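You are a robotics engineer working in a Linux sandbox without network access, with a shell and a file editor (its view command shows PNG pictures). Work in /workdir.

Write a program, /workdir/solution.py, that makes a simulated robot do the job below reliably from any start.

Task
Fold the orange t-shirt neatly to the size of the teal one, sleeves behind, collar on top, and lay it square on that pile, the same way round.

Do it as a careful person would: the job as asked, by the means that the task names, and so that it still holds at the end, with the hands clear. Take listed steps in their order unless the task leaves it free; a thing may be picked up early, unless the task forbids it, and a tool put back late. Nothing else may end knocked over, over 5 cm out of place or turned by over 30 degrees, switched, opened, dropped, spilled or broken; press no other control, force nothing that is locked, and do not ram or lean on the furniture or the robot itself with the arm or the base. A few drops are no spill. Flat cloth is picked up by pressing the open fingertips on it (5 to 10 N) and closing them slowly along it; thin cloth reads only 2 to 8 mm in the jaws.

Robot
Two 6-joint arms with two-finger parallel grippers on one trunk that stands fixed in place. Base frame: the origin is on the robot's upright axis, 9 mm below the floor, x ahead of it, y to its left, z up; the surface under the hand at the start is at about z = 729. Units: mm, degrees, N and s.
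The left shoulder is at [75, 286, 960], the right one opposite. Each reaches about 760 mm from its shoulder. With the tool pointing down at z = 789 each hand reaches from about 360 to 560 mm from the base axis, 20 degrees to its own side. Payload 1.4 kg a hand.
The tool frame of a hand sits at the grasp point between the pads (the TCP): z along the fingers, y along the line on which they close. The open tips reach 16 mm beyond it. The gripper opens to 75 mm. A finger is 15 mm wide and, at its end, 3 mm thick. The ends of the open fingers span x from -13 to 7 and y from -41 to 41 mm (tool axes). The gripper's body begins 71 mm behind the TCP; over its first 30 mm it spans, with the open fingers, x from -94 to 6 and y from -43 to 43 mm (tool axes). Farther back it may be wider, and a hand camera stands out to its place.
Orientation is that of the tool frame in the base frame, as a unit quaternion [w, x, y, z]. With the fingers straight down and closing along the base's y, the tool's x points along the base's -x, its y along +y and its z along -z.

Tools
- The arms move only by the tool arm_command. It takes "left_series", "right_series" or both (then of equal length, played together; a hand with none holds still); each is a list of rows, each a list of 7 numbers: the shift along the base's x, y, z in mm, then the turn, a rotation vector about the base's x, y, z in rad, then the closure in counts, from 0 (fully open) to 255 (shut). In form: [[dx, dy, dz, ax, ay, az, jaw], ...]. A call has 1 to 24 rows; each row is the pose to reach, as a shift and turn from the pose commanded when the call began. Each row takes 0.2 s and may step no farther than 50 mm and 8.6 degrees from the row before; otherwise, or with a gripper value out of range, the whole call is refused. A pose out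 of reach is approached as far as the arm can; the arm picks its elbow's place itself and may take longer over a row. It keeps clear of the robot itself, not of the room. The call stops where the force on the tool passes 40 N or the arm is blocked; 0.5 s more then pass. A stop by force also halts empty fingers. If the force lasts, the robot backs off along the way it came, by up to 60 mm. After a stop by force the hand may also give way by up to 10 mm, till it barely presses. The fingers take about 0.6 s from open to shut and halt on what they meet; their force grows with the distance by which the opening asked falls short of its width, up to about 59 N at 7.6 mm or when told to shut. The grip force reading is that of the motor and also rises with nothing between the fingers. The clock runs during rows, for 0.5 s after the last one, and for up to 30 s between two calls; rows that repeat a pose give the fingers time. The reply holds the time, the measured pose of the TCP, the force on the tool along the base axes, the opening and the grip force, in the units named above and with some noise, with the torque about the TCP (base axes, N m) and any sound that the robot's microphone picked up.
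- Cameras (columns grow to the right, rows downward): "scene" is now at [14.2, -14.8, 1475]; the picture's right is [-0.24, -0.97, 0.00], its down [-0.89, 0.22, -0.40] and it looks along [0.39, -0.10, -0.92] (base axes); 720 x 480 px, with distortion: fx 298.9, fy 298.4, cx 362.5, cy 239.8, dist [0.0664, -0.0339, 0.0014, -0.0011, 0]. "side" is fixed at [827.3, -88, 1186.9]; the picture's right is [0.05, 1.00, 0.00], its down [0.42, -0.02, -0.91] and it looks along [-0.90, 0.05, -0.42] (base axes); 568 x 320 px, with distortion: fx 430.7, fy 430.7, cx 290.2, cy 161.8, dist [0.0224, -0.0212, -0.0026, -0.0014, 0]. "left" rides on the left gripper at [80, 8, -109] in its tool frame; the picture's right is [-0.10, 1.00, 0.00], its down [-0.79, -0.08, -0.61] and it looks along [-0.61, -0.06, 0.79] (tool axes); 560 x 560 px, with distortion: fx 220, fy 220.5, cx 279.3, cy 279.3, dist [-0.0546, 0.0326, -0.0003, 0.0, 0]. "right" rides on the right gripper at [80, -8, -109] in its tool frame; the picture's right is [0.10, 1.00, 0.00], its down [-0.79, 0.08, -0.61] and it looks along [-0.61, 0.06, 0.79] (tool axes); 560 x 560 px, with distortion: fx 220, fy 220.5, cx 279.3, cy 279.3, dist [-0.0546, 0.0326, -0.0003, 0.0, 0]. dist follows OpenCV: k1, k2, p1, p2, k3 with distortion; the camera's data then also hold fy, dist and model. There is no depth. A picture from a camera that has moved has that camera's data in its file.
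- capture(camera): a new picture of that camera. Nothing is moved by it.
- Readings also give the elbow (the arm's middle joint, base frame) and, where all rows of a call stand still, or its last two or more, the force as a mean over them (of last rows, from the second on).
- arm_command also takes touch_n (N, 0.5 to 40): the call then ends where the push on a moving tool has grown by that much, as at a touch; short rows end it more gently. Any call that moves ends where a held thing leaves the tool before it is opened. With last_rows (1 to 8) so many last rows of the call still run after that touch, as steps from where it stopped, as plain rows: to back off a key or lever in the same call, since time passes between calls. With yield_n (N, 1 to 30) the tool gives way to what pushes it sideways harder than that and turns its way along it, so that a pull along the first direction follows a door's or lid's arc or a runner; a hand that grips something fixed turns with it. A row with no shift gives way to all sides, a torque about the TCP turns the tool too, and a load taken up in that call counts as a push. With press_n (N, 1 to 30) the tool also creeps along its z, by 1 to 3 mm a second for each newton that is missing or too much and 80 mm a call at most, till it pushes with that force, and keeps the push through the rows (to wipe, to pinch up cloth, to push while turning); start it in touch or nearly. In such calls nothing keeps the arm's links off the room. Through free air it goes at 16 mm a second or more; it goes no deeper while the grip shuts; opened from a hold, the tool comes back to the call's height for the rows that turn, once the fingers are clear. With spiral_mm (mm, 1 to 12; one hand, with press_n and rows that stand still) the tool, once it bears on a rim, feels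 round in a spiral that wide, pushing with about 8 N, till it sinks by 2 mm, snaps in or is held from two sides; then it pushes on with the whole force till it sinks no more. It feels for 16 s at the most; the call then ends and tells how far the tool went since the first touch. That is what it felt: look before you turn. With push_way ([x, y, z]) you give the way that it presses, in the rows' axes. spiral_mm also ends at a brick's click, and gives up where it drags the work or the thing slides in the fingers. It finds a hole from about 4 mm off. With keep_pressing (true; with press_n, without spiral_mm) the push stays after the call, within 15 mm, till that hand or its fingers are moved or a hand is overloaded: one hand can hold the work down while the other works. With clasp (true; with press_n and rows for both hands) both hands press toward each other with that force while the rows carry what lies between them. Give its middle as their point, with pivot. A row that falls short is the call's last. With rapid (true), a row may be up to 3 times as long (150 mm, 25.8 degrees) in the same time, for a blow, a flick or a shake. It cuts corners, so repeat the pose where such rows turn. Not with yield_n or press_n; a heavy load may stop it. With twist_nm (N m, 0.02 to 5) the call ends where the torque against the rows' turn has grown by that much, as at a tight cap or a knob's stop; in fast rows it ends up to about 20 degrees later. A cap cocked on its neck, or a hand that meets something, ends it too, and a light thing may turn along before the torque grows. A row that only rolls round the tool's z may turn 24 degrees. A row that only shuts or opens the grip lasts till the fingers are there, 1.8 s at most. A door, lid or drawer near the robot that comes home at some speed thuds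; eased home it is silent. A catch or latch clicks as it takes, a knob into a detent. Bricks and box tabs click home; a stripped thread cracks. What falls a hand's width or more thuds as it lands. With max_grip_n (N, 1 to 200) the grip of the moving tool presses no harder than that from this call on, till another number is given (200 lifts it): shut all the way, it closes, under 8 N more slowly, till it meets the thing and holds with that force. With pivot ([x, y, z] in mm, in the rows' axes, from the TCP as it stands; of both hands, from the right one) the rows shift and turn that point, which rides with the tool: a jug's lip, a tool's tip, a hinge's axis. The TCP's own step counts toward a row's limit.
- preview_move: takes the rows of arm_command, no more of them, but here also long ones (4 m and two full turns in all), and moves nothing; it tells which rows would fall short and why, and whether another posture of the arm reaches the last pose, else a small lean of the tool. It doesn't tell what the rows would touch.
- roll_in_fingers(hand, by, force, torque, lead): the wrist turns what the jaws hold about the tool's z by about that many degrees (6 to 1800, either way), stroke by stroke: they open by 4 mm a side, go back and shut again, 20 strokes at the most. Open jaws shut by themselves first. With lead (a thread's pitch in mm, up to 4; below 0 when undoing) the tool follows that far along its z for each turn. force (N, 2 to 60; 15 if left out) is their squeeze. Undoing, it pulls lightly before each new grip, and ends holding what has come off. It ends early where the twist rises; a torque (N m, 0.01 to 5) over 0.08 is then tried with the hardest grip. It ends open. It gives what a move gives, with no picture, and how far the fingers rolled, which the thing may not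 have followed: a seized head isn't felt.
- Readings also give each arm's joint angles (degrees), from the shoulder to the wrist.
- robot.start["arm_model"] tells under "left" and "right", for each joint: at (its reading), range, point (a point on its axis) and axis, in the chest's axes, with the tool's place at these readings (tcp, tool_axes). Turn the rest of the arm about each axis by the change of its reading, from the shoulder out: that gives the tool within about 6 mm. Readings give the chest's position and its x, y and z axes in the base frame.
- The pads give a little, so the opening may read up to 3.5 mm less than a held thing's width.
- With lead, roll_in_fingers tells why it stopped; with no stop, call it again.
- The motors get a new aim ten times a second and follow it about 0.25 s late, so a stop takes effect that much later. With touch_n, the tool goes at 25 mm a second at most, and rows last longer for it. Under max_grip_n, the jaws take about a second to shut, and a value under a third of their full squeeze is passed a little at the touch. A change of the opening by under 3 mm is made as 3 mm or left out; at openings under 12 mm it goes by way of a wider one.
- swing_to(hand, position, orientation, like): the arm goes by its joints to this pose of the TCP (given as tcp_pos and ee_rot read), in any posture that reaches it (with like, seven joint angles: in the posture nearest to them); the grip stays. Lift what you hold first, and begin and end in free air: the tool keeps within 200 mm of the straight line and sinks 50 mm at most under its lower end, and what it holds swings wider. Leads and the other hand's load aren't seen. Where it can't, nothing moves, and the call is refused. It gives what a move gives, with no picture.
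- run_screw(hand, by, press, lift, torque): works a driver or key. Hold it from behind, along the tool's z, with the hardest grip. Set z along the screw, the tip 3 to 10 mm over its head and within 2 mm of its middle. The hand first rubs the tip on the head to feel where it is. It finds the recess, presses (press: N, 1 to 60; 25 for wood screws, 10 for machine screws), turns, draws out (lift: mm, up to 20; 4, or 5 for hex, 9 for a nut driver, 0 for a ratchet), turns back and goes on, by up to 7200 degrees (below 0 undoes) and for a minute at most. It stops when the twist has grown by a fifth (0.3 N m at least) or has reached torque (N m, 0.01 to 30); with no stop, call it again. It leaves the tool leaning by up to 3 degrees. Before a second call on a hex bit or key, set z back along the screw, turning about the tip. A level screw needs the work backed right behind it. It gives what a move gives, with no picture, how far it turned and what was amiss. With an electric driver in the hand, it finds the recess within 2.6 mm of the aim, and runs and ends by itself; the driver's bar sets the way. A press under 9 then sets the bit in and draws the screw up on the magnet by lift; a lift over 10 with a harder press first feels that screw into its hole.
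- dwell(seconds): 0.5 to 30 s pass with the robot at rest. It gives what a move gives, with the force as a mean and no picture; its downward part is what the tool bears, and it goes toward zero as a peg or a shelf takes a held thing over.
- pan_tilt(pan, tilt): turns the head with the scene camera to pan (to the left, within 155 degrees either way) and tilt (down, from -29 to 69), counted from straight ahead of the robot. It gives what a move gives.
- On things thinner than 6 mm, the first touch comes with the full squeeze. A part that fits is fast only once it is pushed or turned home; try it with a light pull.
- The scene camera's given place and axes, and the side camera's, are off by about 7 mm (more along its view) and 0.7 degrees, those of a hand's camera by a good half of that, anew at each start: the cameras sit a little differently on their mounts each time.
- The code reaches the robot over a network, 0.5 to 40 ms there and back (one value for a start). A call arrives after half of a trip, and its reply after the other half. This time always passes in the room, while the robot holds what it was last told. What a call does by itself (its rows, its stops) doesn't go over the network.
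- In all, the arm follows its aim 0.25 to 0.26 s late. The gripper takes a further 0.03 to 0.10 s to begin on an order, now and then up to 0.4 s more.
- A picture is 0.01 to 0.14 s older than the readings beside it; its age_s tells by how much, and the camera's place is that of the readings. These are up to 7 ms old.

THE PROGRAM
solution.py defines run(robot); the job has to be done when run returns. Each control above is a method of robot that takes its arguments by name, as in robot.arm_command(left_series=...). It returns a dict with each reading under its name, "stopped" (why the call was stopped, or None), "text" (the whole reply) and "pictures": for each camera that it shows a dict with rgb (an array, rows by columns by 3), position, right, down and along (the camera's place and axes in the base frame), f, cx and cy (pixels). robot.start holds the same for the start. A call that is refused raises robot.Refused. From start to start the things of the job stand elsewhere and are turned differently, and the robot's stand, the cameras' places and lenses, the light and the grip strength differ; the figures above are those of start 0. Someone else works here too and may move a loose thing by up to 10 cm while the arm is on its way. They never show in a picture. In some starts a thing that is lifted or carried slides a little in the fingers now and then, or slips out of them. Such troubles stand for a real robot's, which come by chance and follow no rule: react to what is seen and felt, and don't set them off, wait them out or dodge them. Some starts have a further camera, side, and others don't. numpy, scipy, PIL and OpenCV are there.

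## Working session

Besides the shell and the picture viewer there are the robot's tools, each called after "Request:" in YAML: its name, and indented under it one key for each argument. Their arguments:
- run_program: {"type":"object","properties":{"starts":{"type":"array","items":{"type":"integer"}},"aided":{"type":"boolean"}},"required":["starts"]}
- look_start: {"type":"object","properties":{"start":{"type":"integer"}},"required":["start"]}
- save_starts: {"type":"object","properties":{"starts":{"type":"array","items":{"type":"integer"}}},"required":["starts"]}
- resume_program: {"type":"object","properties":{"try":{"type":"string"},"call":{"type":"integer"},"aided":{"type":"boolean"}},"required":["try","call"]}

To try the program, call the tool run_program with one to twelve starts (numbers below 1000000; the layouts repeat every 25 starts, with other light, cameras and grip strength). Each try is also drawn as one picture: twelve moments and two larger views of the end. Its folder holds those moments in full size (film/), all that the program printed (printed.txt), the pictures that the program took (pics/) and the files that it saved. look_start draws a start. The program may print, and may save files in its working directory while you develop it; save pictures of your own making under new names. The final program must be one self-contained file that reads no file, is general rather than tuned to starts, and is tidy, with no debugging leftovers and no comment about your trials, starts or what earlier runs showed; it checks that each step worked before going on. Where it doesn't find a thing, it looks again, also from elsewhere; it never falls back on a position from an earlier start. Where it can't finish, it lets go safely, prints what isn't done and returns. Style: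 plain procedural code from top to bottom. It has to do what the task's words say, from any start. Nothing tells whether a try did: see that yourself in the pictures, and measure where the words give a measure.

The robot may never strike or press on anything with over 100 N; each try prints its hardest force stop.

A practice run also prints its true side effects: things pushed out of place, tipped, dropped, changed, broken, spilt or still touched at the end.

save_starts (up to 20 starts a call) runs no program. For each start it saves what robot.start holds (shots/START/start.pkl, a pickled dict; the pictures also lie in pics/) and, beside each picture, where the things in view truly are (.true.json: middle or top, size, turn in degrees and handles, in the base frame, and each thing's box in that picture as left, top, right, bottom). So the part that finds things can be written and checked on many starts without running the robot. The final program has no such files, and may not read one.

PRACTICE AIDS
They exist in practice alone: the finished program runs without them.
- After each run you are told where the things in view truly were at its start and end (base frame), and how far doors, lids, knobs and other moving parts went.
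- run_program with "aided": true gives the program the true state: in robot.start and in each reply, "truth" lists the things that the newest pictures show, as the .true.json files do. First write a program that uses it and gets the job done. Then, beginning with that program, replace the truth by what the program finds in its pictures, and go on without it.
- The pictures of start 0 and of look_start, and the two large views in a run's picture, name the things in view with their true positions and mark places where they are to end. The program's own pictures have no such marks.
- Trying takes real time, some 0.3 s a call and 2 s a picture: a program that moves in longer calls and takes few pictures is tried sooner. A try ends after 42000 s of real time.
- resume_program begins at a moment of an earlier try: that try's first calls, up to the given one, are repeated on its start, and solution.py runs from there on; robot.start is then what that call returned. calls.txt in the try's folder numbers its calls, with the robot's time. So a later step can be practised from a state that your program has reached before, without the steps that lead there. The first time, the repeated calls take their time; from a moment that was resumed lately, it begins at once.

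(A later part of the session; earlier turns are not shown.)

```bash
cd /workdir/dev; cat f_run.py
```

```text
# ---------------------------------------------------------------- moving the pile
# Where it is in the way or hard to get at, the pile is slid aside for a while. job["home"] is where it belongs.

SLIDE_LAG, TURN_LAG = 10.0, 5.0  # by which a thing that is slid trails the hand's command
PILE_MARKS = every([-40, -20, 0, 20, 40], [-65, -45, -25, 0, 30, 50, 70])  # where the pile may be pressed to slide it


def pose_miss(pose, goal):
    return np.r_[local(pose[:2], goal), wrap(pose[2] - goal[2])]


def shifted(pose, point):
    return np.r_[placed(point, pose), pose[2]]


def slide_poses(start, goal, count):
    """Poses from the start to a little beyond the goal."""
    shift, turn = goal[:2] - start[:2], wrap(goal[2] - start[2])
    beyond = goal + at(unit(shift) * min(SLIDE_LAG, np.linalg.norm(shift)), np.clip(turn, -TURN_LAG, TURN_LAG))
    return np.array([between(start, beyond, share) for share in np.linspace(0, 1, count)])


def overhang_of(job, pose):
    """How far a folded shirt at this pose comes into the last centimetre of the table, or beyond it."""
    return over(outside_box(placed(FOLDED_SHAPE, pose), job["table"], TABLE_SIZE).max() + 10)


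def off_track(job, places, goal):
    """How far places are from the ground that the pile crosses on its way to this pose."""
    return np.min([outside_box(places, pose, PILE_SIZE) for pose in slide_poses(job["pile"], goal, 7)], 0)


def plan_pile_slide(job, goal):
    """The cost of sliding the uncovered pile to a pose, the hand with the point it presses, and the poses passed.

    Fingers that lean far, to reach far, lose their hold on it.
    """
    poses, course, choices = slide_poses(job["pile"], goal, 7), unit(local(goal[:2], job["pile"])), []
    for hand, mark in itertools.product(HANDS, PILE_MARKS):
        cost = max(pressing_cost(job, hand, place).min() + 1.5 * over(reach_of(hand, place), 590)
                   for place in placed(mark, poses[::6]))
        off_lead = np.linalg.norm(mark - 30 * course) / 2 + abs(mark @ way(heading(course) + 90))
        choices.append((cost + off_lead, {hand: mark}, poses))
    return cheapest(choices)


def slide_pile(job, goal, tolerance):
    for _ in range(4):
        if np.all(abs(pose_miss(job["pile"], goal)) < tolerance):
            return
        cost, marks, poses = plan_pile_slide(job, goal)
        if cost > 2 * OUT_OF_REACH:
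            return
        print("PLAN pile", job["pile"], goal, int(cost), marks)
        slide(job, marks, poses, -14, 0.8)
        job["pile"], job["plans"] = goal, None
        job["pile"] = see_pile(job)[0]


def make_room(job):
    """Slides the pile away from where both hands work, if it leaves them too little room."""
    crowding = choose_collar_lay(job, HANDS)[0]
    if crowding < 345:
        return
    if shut_hands(job):
        let_go(job, shut_hands(job))
    outline, _ = see_shirt(job)
    work = choose_collar_lay(dict(job, pile=np.zeros(3), plans=None), HANDS)[3]
    choices = [(crowding, job["pile"])]
    for hand in HANDS:
        goals = []
        for spot in every(np.arange(260, 686, 25), SIDE[hand] * np.arange(100, 651, 25)):
            goal, reach = at(spot, job["pile"][2]), reach_of(hand, spot)
            brush = over(-off_track(job, outline[::4], goal).min())
            if 280 < reach < 615 and overhang_of(job, goal) == 0 and brush < 50:
                goals.append((100 + np.linalg.norm(spot - job["home"][:2]) / 2 + over(reach, 570) + 3 * brush, goal))
        for distance in (310, 350, 400, 460) if goals else ():
            effort, goal = min(goals, key=lambda entry: entry[0] + 4 * over(distance, abs(entry[1][1] - work[1])))
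            choices.append((choose_collar_lay(dict(job, pile=goal, plans=None), HANDS)[0] + effort, goal))
    slide_pile(job, cheapest(choices)[1], (35, 35, 30))


def resting_pose(job):
    """Where the pile is left: at home, but a little farther out if the shirt on it would brush the shelf."""
    corners = placed(every([-1, 1], [-1, 1]) * PILE_SIZE / 2, job["home"])
    return job["home"] + [np.clip(SHELF_HALF[0] - corners[:, 0].min(), 0, 21), 0, 0]


def plan_push(job, pile):
    """The cost, the hand, its places and its orientation for pushing the pile from this pose to where it is left.

    The open fingers push one edge with their flat side, or lean until their sloping side stands upright.
    """
    goal, choices = resting_pose(job), []
    need = local(goal[:2], pile)
    run = abs(need).max()
    normal, turn = np.sign(need) * (abs(need) == run), np.clip(wrap(goal[2] - pile[2]), -0.12 * run, 0.12 * run)
    depth = abs(normal) @ PILE_SIZE / 2
    edge = np.clip(depth * (normal - need / run) + 2 * turn * normal[::-1] * [-1, 1], -45, 45) - (depth + 4) * normal
    start, end = placed(edge, pile), placed(edge, np.r_[goal[:2], pile[2] + turn])
    inward = pile[2] + heading(normal[::-1])
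    off_course = abs(wrap(GRIP_YAWS - inward - turn))
    awry = 6 * np.minimum(off_course + abs(GRIP_LEANS - 45), 180 - off_course + abs(GRIP_LEANS + 5))
    for hand, short in itertools.product(HANDS, (0, 10, 20, 30)):
        places = np.r_[[start - 30 * way(inward)], np.linspace(start, end - min(short, run / 2) * way(inward), 4)]
        strains = [strain(dict(job, pile=goal), hand, above(job, place, 14), GRIP_ROTS) for place in places]
        cost = awry + np.max(strains, 0) / 2
        choices.append((cost.min() + 3 * short, hand, places, GRIP_ROTS[cost.argmin()]))
    return cheapest(choices)


def push_home(job):
    """Pushes the pile back to where it belongs. The shirt that covers it shows how far it has got."""
    if at_home(job, 36):
        return
    offset = pose_miss(job["pile"], measure_on_pile(job)[0])
    for _ in range(4):
        cost, hand, places, rot = plan_push(job, job["pile"])
        if at_home(job, 36) or cost > 2 * OUT_OF_REACH:
            return
        print("PLAN push", job["pile"], pose_miss(job["pile"], job["home"]), int(cost), hand)
        clear = places[-1] + places[0] - places[1]
        route = [(places[0], 55)] + [(place, 15) for place in (*places, clear)] + [(clear, 55)]
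        if hover(job, {hand: (places[0], rot)}, 75):
            carry(job, {hand: [(above(job, *point), rot) for point in route]}, [40, 12, 10, 10, 10, 10, 15, 25])
        let_go(job, [hand], 75)
        job["pile"] = shifted(measure_on_pile(job)[0], offset[:2]) + [0, 0, offset[2]]


def at_home(job, tolerance=48):
    miss = pose_miss(job["pile"], job["home"])
    return np.linalg.norm(miss[:2]) < tolerance and abs(miss[2]) < 28


# ---------------------------------------------------------------- stacking
# The folded shirt keeps its shape when it is drawn by one side, near the fold, along the line from its middle.

FOLDED_SIZE = np.array([187.0, 217.0])
BESIDE_PILE = np.array([224.0, 156.0])  # where it starts, on the pile's left (side 1) or, mirrored, on its right
DRAW_GRIP = np.array([-75.0, -50.0])
DRAW_ROUTE = [(0.03, 50), (0.14, 92), (0.3, 112), (0.45, 124), (0.58, 130), (0.7, 130), (0.82, 120), (0.91, 100),
              (1, 66)]  # share of the way, height
STRETCH = np.array([14.0, 12.0])  # how far the cloth spreads out beyond the pinch once it is let go
TUG_ROUTE = [(0.15, 80), (0.7, 86), (1, 66)]
ON_PILE = PILE_HEIGHT + 10
FOLDED_MARK = (0, -25)  # where the folded shirt is pressed to slide it
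PATS = np.r_[every([-45, -15, 15, 45], [-74]), every([45, 15, -15, -45], [-92])]


def measure_folded(job, collar, height):
    """The pose and size of the folded shirt whose collar points about this way, and how far anything sticks out."""
    outline, picture = see_shirt(job, height)
    edge = outline[~behind_shelf(picture, outline, job["table_z"] + height)][::3]
    shape = (FOLDED_SHAPE - FOLDED_SHAPE.min(0)) / np.ptp(FOLDED_SHAPE, axis=0) - 0.5
    doubt = 12 if 3 * len(edge) > 0.9 * len(outline) else 1.5

    def misses(guess):
        return np.r_[distance_to(local(edge, guess), shape * guess[3:]), 20 * over(abs(guess[2] - collar), 35),
                     (guess[3:] - FOLDED_SIZE) / doubt]

    guesses = [np.r_[outline.mean(0), collar + turn, FOLDED_SIZE] for turn in (-25, 0, 25)]
    fits = [least_squares(misses, guess, loss="soft_l1", f_scale=3, max_nfev=40) for guess in guesses]
    best = min(fits, key=lambda fit: fit.cost).x
    return best[:3], best[3:], outside_box(outline, best, best[3:]).max()


def measure_on_pile(job):
    folded, size, jut = measure_folded(job, job["pile"][2], ON_PILE)
    print("PLAN top %.0f %.0f %.0f" % (*size, jut), job["pile"], pose_miss(folded, job["pile"]))
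    return folded, size, jut


def slide_folded(job, start, goal):
    """Slides the folded shirt round the pile toward the goal, as far as one hand can. Gives its heading."""
    poses = slide_poses(start, goal, 13)
    first, last = local(poses[[0, -1], :2], job["pile"])
    radii = np.linspace(np.linalg.norm(first), np.linalg.norm(last), len(poses))
    points = radii[:, None] * way(heading(first) + np.linspace(0, wrap(heading(last) - heading(first)), len(poses)))
    outward = points - np.clip(points, -PILE_SIZE / 2, PILE_SIZE / 2)
    points += over(125, np.linalg.norm(outward, axis=-1, keepdims=True)) * unit(outward)
    limit = np.divide(TABLE_SIZE, 2) - 110
    poses[1:, :2] = placed(np.clip(local(placed(points[1:], job["pile"]), job["table"]), -limit, limit), job["table"])
    _, hand, count = cheapest((pressing_rots(job, hand, FOLDED_MARK, poses[:count])[0] - 12 * count, hand, count)
                              for hand in HANDS for count in (13, 9, 5))
    slide(job, {hand: FOLDED_MARK}, poses[:count])
    return poses[count - 1, 2]


def waiting_pose(job, start, berth):
    """The pose nearest to this one at which the folded shirt is out of the pile's way to its berth."""
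    spots = every(np.arange(260, 701, 20), np.arange(-600, 601, 20))
    room = np.minimum(off_track(job, spots, berth) - 20, free_room(job, spots))
    cost = (np.linalg.norm(spots - start[:2], axis=-1) + 20 * over(150, room)
            + np.min([reach_cost(hand, spots) for hand in HANDS], 0))
    return at(spots[cost.argmin()], start[2])


def draw_grip(job, hand, point, folded):
    """The cost and the orientation of a pinch at this point of the folded shirt's side, the outer finger lower."""
    side, start, end = -np.sign(point[0]), placed(point, folded), placed(point, job["pile"])
    cost = 3 * pressing_cost(job, hand, start) + abs(wrap(2 * (GRIP_YAWS - folded[2] + side * 15))) / 2
    for share, height in DRAW_ROUTE[-3::2]:
        cost += strain(job, hand, above(job, start + share * (end - start), height), GRIP_ROTS) / 2
    return (cost.min() + 3 * over(260, end[0]),
            turned(at(way(folded[2] - side * 15), 0), side * 10) @ GRIP_ROTS[cost.argmin()])


def plan_draw(job):
    """Where the pile best stands for the folded shirt to be drawn onto it, and by which hand and from which side."""
    home, choices = resting_pose(job), []
    roomy_side = np.sign(local(job["table"][:2], home)[0])
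    for shift in range(-200, 241, 40):
        berth = shifted(home, (0, shift))
        effort = shift and 40 + max(0.2 * shift, -0.5 * shift) + plan_push(job, berth)[0] + 8 * overhang_of(job, berth)
        for hand, side in itertools.product(HANDS, (1, -1)):
            start = shifted(berth, BESIDE_PILE * [side, 1])
            cost = (draw_grip(dict(job, pile=berth), hand, DRAW_GRIP * [side, 1], start)[0]
                    + min(pressing_cost(job, slider, placed(FOLDED_MARK, start)).min() for slider in HANDS) / 2
                    + 8 * overhang_of(job, start) + over(reach_of(hand, berth[:2]), 560))
            choices.append((cost + effort + 300 * (side != roomy_side), berth, hand, side))
    return cheapest(choices)[1:]


def draw_route(job, hand, point, folded, rot, profile):
    """The route, in the pile's frame, by which the shirt, pinched at this point in this orientation, lands square.

    Fingers that lean toward the collar or close askew make the shirt swing round; the route bows out to undo that.
    """
    side, start = -np.sign(point[0]), local(placed(point, folded), job["pile"])
    lean, twist = rot[:2, 2] @ way(folded[2]), side * wrap(2 * (heading(rot[:, 1]) - 90 - folded[2])) / 2
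    veer = wrap(heading(BESIDE_PILE) - heading((start - point) * [side, 1] - STRETCH))
    swing = np.clip(11 * lean + 0.25 * max(twist + 16, -8) + 0.7 * veer, -1, 10)
    spread = STRETCH + lean * np.array([-23, 19]) + swing * np.array([1, -2])
    if profile is TUG_ROUTE:
        swing, spread = 0, STRETCH / 2
    course = point + spread * [side, 1] - start
    bow = 0.018 * swing * side * np.array([course[1], -course[0]])
    print("PLAN bow %.1f" % swing, bow, spread)
    points = [start + share * course + np.sin(np.pi * share) * bow for share, _ in profile]
    return np.array([(*step, height + sag_of(hand, placed(step, job["pile"])))
                     for step, (_, height) in zip(points, profile)])


def draw_onto_pile(job, folded, size, hand, side, profile):
    """Pinches the shirt's side through all layers and draws it square onto the pile. False if the pinch missed."""
    pile, point, misses = job["pile"], (DRAW_GRIP - (size - FOLDED_SIZE) / 2) * [side, 1], job["misses"]
    rot = draw_grip(job, hand, point, folded)[1]
    if not pinch(job, {hand: (placed(point, folded), rot)}, 60 if misses else 56):
        return False
    if not holds(job, hand, 5.5) and misses < 2:
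        job["misses"] = misses + 1
        let_go(job, [hand], 56)
        return False
    route = draw_route(job, hand, point, folded, rot, profile)
    rots = {hand: turned(UP, wrap(pile[2] - folded[2]) / 2 - 3 * side) @ rot}
    if follow(job, pile, {hand: route}, rots, [9] * len(route)):
        end = route[-1, :2]
        short = end - local(tip_of(measured(job, hand))[:2], pile)
        follow(job, pile, {hand: [(*(end + short * over(1 - 6 / np.linalg.norm(short))), ON_PILE)]}, rots, [9])
    let_go(job, [hand], 50)
    return True


def pat_down(job):
    """Presses the fold flat with the open fingertips, where a hand can get at it."""
    pile = job["pile"]
    askew = abs(wrap(2 * (GRIP_YAWS - pile[2]))) / 2
    choices = []
    for hand in HANDS:
        places = [place for place in placed(PATS, pile)
                  if (pressing_cost(job, hand, place) + askew).min() < 60 and place[0] > 215]
        cost = sum(pressing_cost(job, hand, place) - 200 for place in places) + 4 * askew
        choices.append((cost.min(), hand, places, GRIP_ROTS[cost.argmin()]))
    _, hand, places, rot = cheapest(choices)
    if places:
        if hover(job, {hand: (places[0], rot)}, 75):
            pats = [(above(job, place, height), rot) for place in places for height in (100, 60, 40, 40, 100)]
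            carry(job, {hand: pats}, [40, 20, 8, 8, 25] * len(places))
        let_go(job, [hand], 75)


def square_up(job, hand, side):
    """Draws the shirt on if it fell short on the pile, and pats it down."""
    for _ in range(2):
        folded, size, _ = measure_on_pile(job)
        short = local(folded[:2], job["pile"]) @ unit(BESIDE_PILE * [side, 1])
        if short < 14 or outside_box(placed(DRAW_GRIP * [side, 1], folded), job["pile"], PILE_SIZE) > -15:
            break
        draw_onto_pile(job, folded, size, hand, side, TUG_ROUTE)
    pat_down(job)


def lay_on_pile(job, collar):
    """Brings the folded shirt beside the pile and from there on top of it. False if it isn't neat enough for that."""
    berth, hand, side = plan_draw(job)
    berthed = False
    for attempt in range(10):
        folded, size, jut = measure_folded(job, collar, 12)
        if np.any(abs(size - PILE_SIZE) > [24, 30]) or jut > 20:
            print("PLAN packet %.0f %.0f %.0f" % (*size, jut), folded)
            break
        if not berthed and off_track(job, placed(FOLDED_SHAPE, folded), berth).min() > 10:
            slide_pile(job, berth, (20, 20, 10))
            berthed = True
        start = shifted(job["pile"] if berthed else berth, BESIDE_PILE * [side, 1])
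        print("PLAN packet %.0f %.0f %.0f" % (*size, jut), folded, pose_miss(folded, start), hand, side)
        if not berthed:
            collar = slide_folded(job, folded, waiting_pose(job, start, berth))
        elif np.any(abs(pose_miss(folded, start)) / [25, 25, 6] > max(1, attempt / 3)):
            collar = slide_folded(job, folded, start)
        elif draw_onto_pile(job, folded, size, hand, side, DRAW_ROUTE):
            square_up(job, hand, side)
            return True
    return False


def lies_neatly(job, slack):
    """Whether the shirt lies square on the pile, the size of the others, collar in the middle, nothing sticking out."""
    (folded, size, jut), picture = measure_on_pile(job), look(job)
    miss, excess = abs(pose_miss(folded, job["pile"])), size - PILE_SIZE
    off_edges, overhang = miss[:2] + abs(excess) / 2, miss[:2] + excess / 2
    off_middle = collar_offset(picture, shifted(folded, (0, size[1] / 2)), job["table_z"] + ON_PILE + 4)
    faults = [max(abs(excess)), max(off_edges), max(overhang), miss[2], jut, off_middle, stray_teal(job, picture)]
    return np.all(faults < np.array([19, 21, 18, 7, 13, 29, 15]) + slack)


def take_off_pile(job):
    """Puts the shirt, which lies badly on the pile, back on the table."""
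    for _ in range(4):
        if not shut_hands(job):
            draw_nearer(job, see_shirt(job, ON_PILE)[0])


# ---------------------------------------------------------------- the job

LAST_RETRY = 1200.0  # seconds after which the shirt is no longer taken off the pile to be folded anew
PATIENCE = 2000.0  # seconds after which no new attempt is begun


def fold_and_stack(job):
    """One attempt, from the shirt as it lies. Gives what is still not done, or None."""
    hold = take_by_hem(job)
    collar_lay = hold and lay_collar(job, *hold)
    side_lay = collar_lay and fold_first_side(job, hold[0], *collar_lay)
    if not side_lay:
        return "the t-shirt is not folded"
    collar = fold_second_side(job, *side_lay)
    if collar is None:
        return "the t-shirt's sides are not folded"
    collar = fold_in_half(job, collar)
    if collar is None:
        return "the t-shirt is not folded in half"
    if not lay_on_pile(job, collar):
        make_room(job)
        return "the t-shirt is not on the pile"
    may_retry = job["reply"]["clock"] < LAST_RETRY
    neat = lies_neatly(job, slack=2 * min(job["reply"]["clock"] / LAST_RETRY, 1))
    if neat or not may_retry:
        push_home(job)
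    if neat and lies_neatly(job, slack=5):
        return None
    job["given_up"] = not may_retry
    if may_retry:
        take_off_pile(job)
        make_room(job)
    return "the t-shirt does not lie neatly on the pile"


def run(robot):
    job = {"robot": robot, "reply": robot.start, "adrift": set(), "camera_fix": np.zeros(6), "head": None,
           "table_z": 729.0, "pile": None, "down": None, "keepers": [], "plans": None, "misses": 0, "given_up": False}
    job["aim"] = {hand: (*measured(job, hand), 75) for hand in HANDS}
    try:
        park(job)
        survey(job)
        make_room(job)
        undone = fold_and_stack(job)
        while undone and not job["given_up"] and job["reply"]["clock"] < PATIENCE:
            undone = fold_and_stack(job)
        if shut_hands(job):
            let_go(job, shut_hands(job))
        if undone and not at_home(job) and off_track(job, see_shirt(job)[0], job["home"]).min() > 20:
            slide_pile(job, job["home"], (20, 20, 10))
        if not at_home(job):
            print("Not done: the pile is not back in its place.")
    except (LookupError, robot.Refused) as trouble:
        undone = f"the t-shirt is not on the pile ({trouble})"
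        if shut_hands(job):
            set_down(job)
            let_go(job, HANDS)
    print(f"Not done: {undone}." if undone else "The t-shirt lies folded on the pile.")
```

```bash
cd /workdir/dev; cat ends.py; cat x_res.py; cat build.sh; cat final.sh; cat f2.sh; ls
```

```text
"""ends.py RUN "{start:(table_z,dx,dy,dturn)}": last picture of unaided runs against the pile's outline"""
exec(open('S.py').read())
Z=eval(sys.argv[2]); ims=[]; N=int(sys.argv[3]) if len(sys.argv)>3 else 330
for n,(z,*mv) in Z.items():
    fs=sorted(glob.glob(f'/workdir/runs/{sys.argv[1]}_start{n}/pics/*scene.png'),key=lambda f:int(os.path.basename(f).split('_')[0]))
    fs=[f for f in fs if not os.path.basename(f).startswith('000')]
    j={'table_z':z,'pile':None}; P=balanced(loadpic(fs[-1]))
    P0=next(p for p in (loadpic(f) for f in fs) if np.allclose(p['along'],P['along'],atol=.01)); P0=balanced(P0)
    j['pile']=find_pile(j,P0); j['table']=find_table(j,P0); j['pile']=j['pile']+(mv or 0)
    see_shirt=lambda job,h:(find_shirt(job,P,h),P); f,size,jut=measure_folded(j,j['pile'][2],ON_PILE); o=local(see_shirt(j,ON_PILE)[0],j['pile'])
    print(n,'size',size.round(),'miss',pose_miss(f,j['pile']).round(),'jut %.0f'%jut,'collar',collar_offset(P,shifted(f,(0,size[1]/2)),z+ON_PILE+4),'extreme edges vs pile',(np.r_[o.max(0),-o.min(0)]-[94.5,114.5,94.5,114.5]).round())
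    H=155; im=plan(P,j['pile'],(H,H),2*H/N,z+ON_PILE)[:N,:N].copy(); q=lambda v:tuple((N/2+np.array(v)*N/2/H).astype(int).tolist())
    cv2.rectangle(im,q((-94.5,-114.5)),q((94.5,114.5)),(0,0,255)); ims.append(label(im,n))
save('m.png',montage(ims,4))

def resume(robot):
    job = {"robot": robot, "reply": robot.start, "adrift": set(HANDS), "head": (0,60), "keepers": [], "misses": 0, "plans": None, "down": None}
    job.update({k:np.array(v) if isinstance(v,list) else v for k,v in SAVED.items()})
    job["aim"] = {hand: (*measured(job, hand), 0 if robot.start[hand+'_grip_width']<15 else 32) for hand in HANDS}
    print('None', job["table_z"], job["pile"], job["table"], job["camera_fix"])
    return job

def snap(job,*cams):
    for c in cams:
        try: job['robot'].capture(camera=c)
        except job['robot'].Refused: pass

def closeup(job,pose,name,hand='right',height=PILE_HEIGHT+15):
    target=above(job,pose[:2],height); best=[]
    for up,off in itertools.product((290,250,220),(0,40,80)):
        eye=target+up*UP+at(off*unit(np.array([430,BASE[hand][1]])-pose[:2]),0)
        pos=eye-GRIP_ROTS@np.array([80,SIDE[hand]*8,-109.])
        c=strain(job,hand,pos+GRIP_ROTS@TIP,GRIP_ROTS)+abs(GRIP_LEANS+25)+abs(250-up)/6+off/3+.1*abs(wrap(GRIP_YAWS-heading(pose[:2]-BASE[hand][:2])))+5*over(GRIP_LEANS,-5)
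        best.append((c.min(),pos[c.argmin()],GRIP_ROTS[c.argmin()]))
    best=cheapest(best)
    travel(job,{hand:(best[1],best[2],75)}); snap(job,hand); print('CLOSE',name,pose,height); park(job)
    print('TRUTH',{k:{a:b for a,b in t.items() if a not in('name','box')} for k,t in job['robot'].truth.items() if 'shirt' in k})

def seq(job,*n,cams=('scene',)):
    for c in cams: snap(job,c); print('SEQ',*n)

#!/bin/bash
cd /workdir/dev; cat [a-f]_*.py "$@" dbg.py > ../solution.py; python3 -c "import sys; sys.path.insert(0,'/workdir'); sys.dont_write_bytecode=True; import solution"
#!/bin/bash
cd /workdir/dev; cat [a-f]_*.py | grep -v -E '^\s*print\("(PLAN|STEP)' | sed 's/neck, width, cost = find_neck(outline, pose)/neck = find_neck(outline, pose)[0]/' | python3 -c "
import sys
s=sys.stdin.read()
s=s.replace('''    folded, size, jut = measure_folded(job, job[\"pile\"][2], ON_PILE)
    return folded, size, jut
''','''    return measure_folded(job, job[\"pile\"][2], ON_PILE)
''')
open('/workdir/solution.py','w').write(s)"
python3 -B - <<'PY'
import ast,re,sys
sys.path.insert(0,'/workdir'); import solution
s=open('/workdir/solution.py').read(); t=ast.parse(s)
for n in t.body:
    names=[n.name] if isinstance(n,ast.FunctionDef) else [x.id for tg in getattr(n,'targets',[]) for x in ast.walk(tg) if isinstance(x,ast.Name)]
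    for k in names:
        if len(re.findall(r'\b%s\b'%k,s))<2 and k!='run': print('unused',k)
    if isinstance(n,ast.FunctionDef):
        st={x.id for x in ast.walk(n) if isinstance(x,ast.Name) and isinstance(x.ctx,ast.Store)}|{a.arg for a in n.args.args}
        ld={x.id for x in ast.walk(n) if isinstance(x,ast.Name) and isinstance(x.ctx,ast.Load)}
        if st-ld-{'_'}: print('unused in',n.name,st-ld-{'_'})
print(len(s.split('\n')),'lines; longest',max(map(len,s.split('\n'))),'; over 120:',sum(len(l)>120 for l in s.split('\n')))
PY
grep -n "print(" /workdir/solution.py
#!/bin/bash
cd /workdir/dev; export OMP_NUM_THREADS=1; python3 fake2.py "$1[::2]" > /tmp/fa.txt 2>&1 & python3 fake2.py "$1[1::2]" > /tmp/fb.txt 2>&1; wait; if grep -q Traceback /tmp/fa.txt; then tail -8 /tmp/fa.txt; else cat /tmp/fa.txt /tmp/fb.txt | sed 's/, /,/g' | sort -n; fi
S.py
a_motion.py
b_vision.py
bak
build.sh
c_hands.py
cal.pkl
cal15.pkl
common.py
d_steps.py
dbg.py
draws.py
e_fold.py
edit.py
ends.py
eye.py
f2.sh
f_run.py
fake.py
fake2.py
fake3.py
final.sh
g1.py
g2.py
h1.py
hang_outlines.pkl
kin.py
l1.py
last.sh
lay.py
layouts.pkl
lg.sh
ly.py
mkres.py
ms.py
old
p1.py
p2.py
pa.py
pe.py
pl.py
pm.py
pv.py
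quiet.py
raw.py
row.py
s1.py
seq.py
show.py
sm2.py
smoke.py
st.py
steps.py
story.py
sum.py
t1.py
t10.py
t11.py
t12.py
t13.py
t14.py
t15.py
t16.py
t17.py
t18.py
t19.py
t2.py
t20.py
t21.py
t22.py
t23.py
t24.py
t25.py
t26.py
t27.py
t28.py
t29.py
t3.py
t30.py
t31.py
t32.py
t33.py
t34.py
t35.py
t36.py
t37.py
t38.py
t39.py
t4.py
t40.py
t41.py
t42.py
t43.py
t44.py
t45.py
t5.py
t6.py
t7.py
t8.py
t9.py
to.sh
tr.py
tv.py
tv.sh
two.sh
v1.py
v10.py
v11.py
v12.py
v2.py
v3.py
v4.py
v5.py
v6.py
v7.py
v8.py
v9.py
ws.py
x_fling.py
x_full.py
x_guard.py
x_h4.py
x_head.py
x_job.py
x_k.py
x_p.py
x_p2.py
x_p3.py
x_p4.py
x_res.py
x_survey.py
x_t.py
x_v.py
x_y.py
zoom.py
```

```bash
cd /workdir/dev; python3 ends.py 080 "{701:(731,25,2,0),703:(720,),705:(725,),707:(720,),709:(725,30,0,0),711:(729,),713:(723,32,-13,5),715:(723,),717:(726,1,-4,0),721:(724,),723:(723,)}"
```

```text
701 size [182. 225.] miss [-1. -3. -1.] jut 6 collar 0 extreme edges vs pile [ 3. -5.  4.  4.]
703 size [193. 219.] miss [-1.  8. -4.] jut 4 collar 14 extreme edges vs pile [ 4.  2.  7. -9.]
705 size [201. 221.] miss [1. 6. 0.] jut 5 collar 26 extreme edges vs pile [10.  3.  8. -6.]
707 size [236. 203.] miss [ 31. -16.  18.] jut 22 collar 50 extreme edges vs pile [ 88. -15.  -1.  22.]
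709 size [199. 228.] miss [-5.  3. -5.] jut 2 collar 4 extreme edges vs pile [ 3.  2. 13. -1.]
711 size [207. 217.] miss [-5.  2. -1.] jut 4 collar 8 extreme edges vs pile [ 9. -0. 16. -5.]
713 size [187. 218.] miss [-13.   4.  -2.] jut 4 collar 20 extreme edges vs pile [-13.   0.  15. -43.]
715 size [206. 227.] miss [18.  4. -5.] jut 5 collar 4 extreme edges vs pile [37.  3. -2. -3.]
717 size [188. 221.] miss [-8. -1. -5.] jut 4 collar 0 extreme edges vs pile [-6. -3.  9.  1.]
721 size [198. 233.] miss [-0.  4.  2.] jut 6 collar 0 extreme edges vs pile [13. 13.  8.  3.]
723 size [181. 234.] miss [-4.  3. -4.] jut 6 collar 4 extreme edges vs pile [-3.  9.  3.  4.]
```

View /workdir/tmp/m.png

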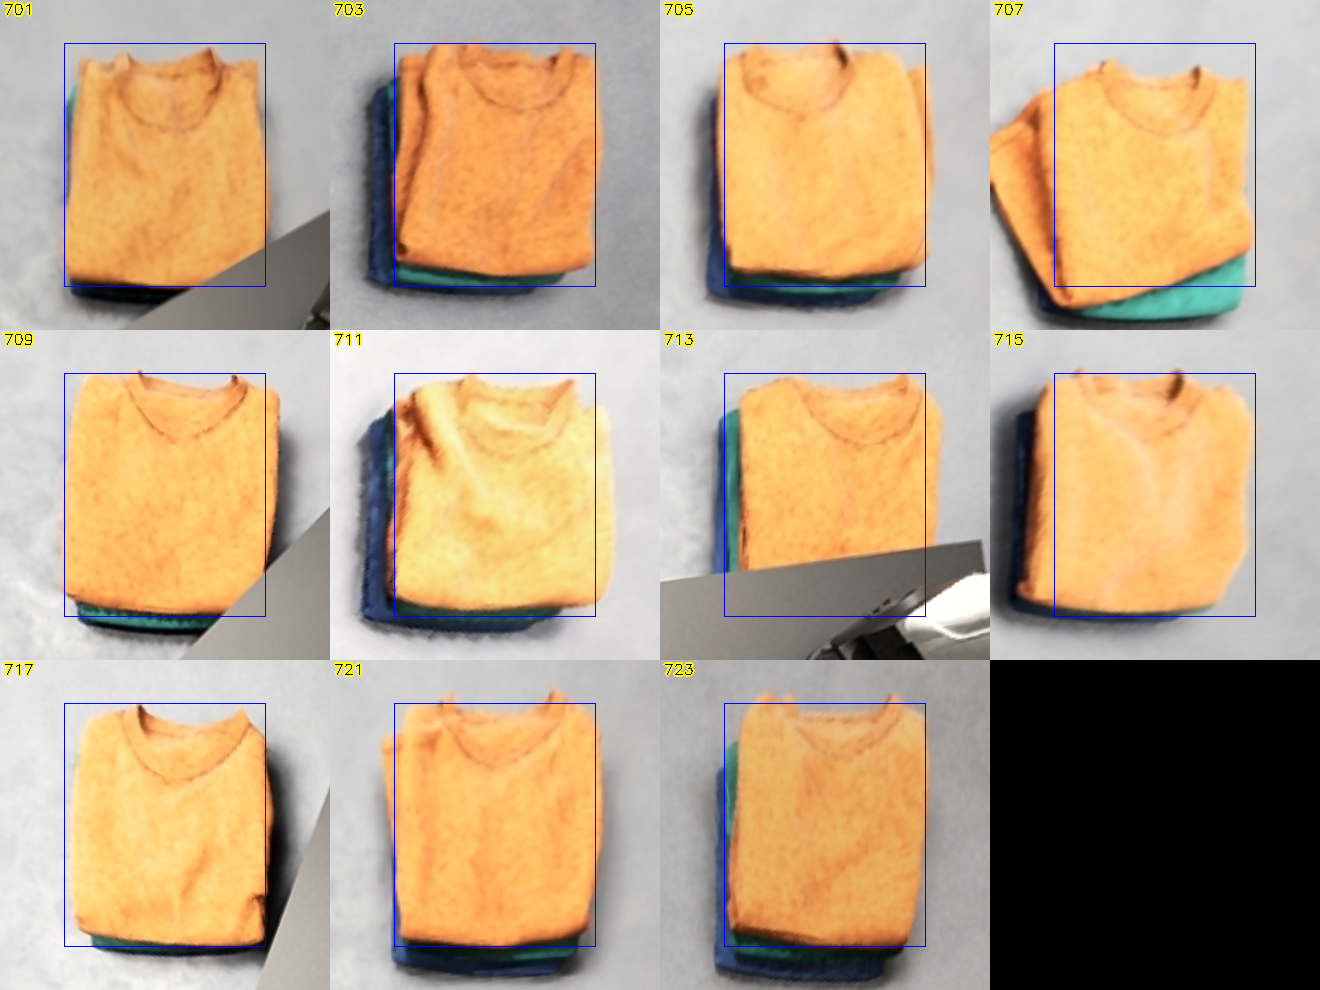

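```bash
cd /workdir/runs; ls 080_start715; cat 080_start715/printed.txt; tail -5 080_start715/calls.txt; cat /workdir/dev/dbg.py
```

```text
calls.txt
film
film.png
pics
printed.txt
solution.py
The t-shirt lies folded on the pile.
151 288.7 s arm_command
152 288.7 s capture
153 288.9 s capture
154 288.9 s capture
155 289.1 s capture

import time as _time
class _Spy:
    def __init__(s,r): s.r=r; s.start=r.start; s.Refused=r.Refused; s.truth={t['name']:t for t in r.start.get('truth') or []}; s.n=0
    def __getattr__(s,name):
        def call(**k):
            t=_time.time(); s.n+=1; r=getattr(s.r,name)(**k)
            for x in r.get('truth') or []:
                o=s.truth.get(x['name']); s.truth[x['name']]=x
                if o and 'folded' in x['name'] and np.linalg.norm(np.subtract(o['centre'],x['centre']))>3: print('PILE MOVED',x['name'],o['centre'],x['centre'],o['yaw'],x['yaw'])
            if name=='capture':
                o=s.truth.get('orange t-shirt'); print('#%d capture'%s.n,k['camera'],(o['own_corners'],o['neck'],o['lies_open'],o['top_z']) if o else '')
            elif 'left_tcp_pos' in r:
                hs=[h for h in HANDS if h+'_series' in k or k.get('hand')==h]
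                extra=[l[:230] for l in r['text'].split('\n') if not l.startswith(('left_','right_','chest','head','clock','left joints','right joints','stops so far'))]
                print('#%d t%.1f %s n%d'%(s.n,r['clock'],name[:5],len(k.get(hs[0]+'_series',[])) if hs else 0),*['| %s %s F%s w%.1f'%(h[0],np.round(r[h+'_tcp_pos']).astype(int),np.round(r[h+'_wrist_force']).astype(int),r[h+'_grip_width']) for h in hs],*(['!!']+extra if extra else []))
            return r
        return call
def _wrap(name,show):
    f=globals()[name]
    def g(*a,**k):
        if show is None: print('>>',name)
        r=f(*a,**k)
        if show: print('<<',name,show(a,r))
        return r
    globals()[name]=g
for _n in ['take_off_pile','draw_nearer','set_down','lay_open','lay_side','fold_first_side','fold_second_side','fold_in_half','slide','draw_onto_pile','pat_down','push_home','make_room']:
    if _n in globals(): _wrap(_n,None)
_wrap('pinch',lambda a,r:' '.join(['%s %s yaw%.0f lean%.0f'%(h[0],p.round(),heading(R[:,1])-90,np.degrees(np.arcsin(-R[2,0]))) for h,(p,R) in a[1].items()]+[str(r)]))
_wrap('lift_taut',lambda a,r:r and round(r))
_wrap('lower_grips',lambda a,r:'HEM' if r[1] else 'low%d'%len(r[0]) if r[0] else 'None'); _wrap('corner_grips',lambda a,r:bool(r)); _wrap('fold_and_stack',lambda a,r:r)
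_wrap('survey',lambda a,r:'\nSURVEY %s %s %s %s'%tuple(a[0][k] for k in('table_z','pile','table','camera_fix')))
_wrap('lay_collar',lambda a,r:r)
_wrap('lies_neatly',lambda a,r:(a[0].get('_cu')!=a[0]['_att'] and closeup(a[0],a[0]['pile'],'T','left' if a[0]['pile'][1]>0 else 'right'),a[0].update(_cu=a[0]['_att']),r)[2])
_wrap('square_up',lambda a,r:a[0].update(_att=a[0]['reply']['clock']))
_run=run
def run(robot):
    import sys, traceback
    np.set_printoptions(precision=2,suppress=True,linewidth=200)
    out=sys.stdout; sys.stdout=open('log.txt','w',buffering=1)
    try: _run(_Spy(robot))
    except Exception:
        traceback.print_exc(file=sys.stdout); print(traceback.format_exc()[-200:],file=out)
    finally: sys.stdout.close(); sys.stdout=out
```

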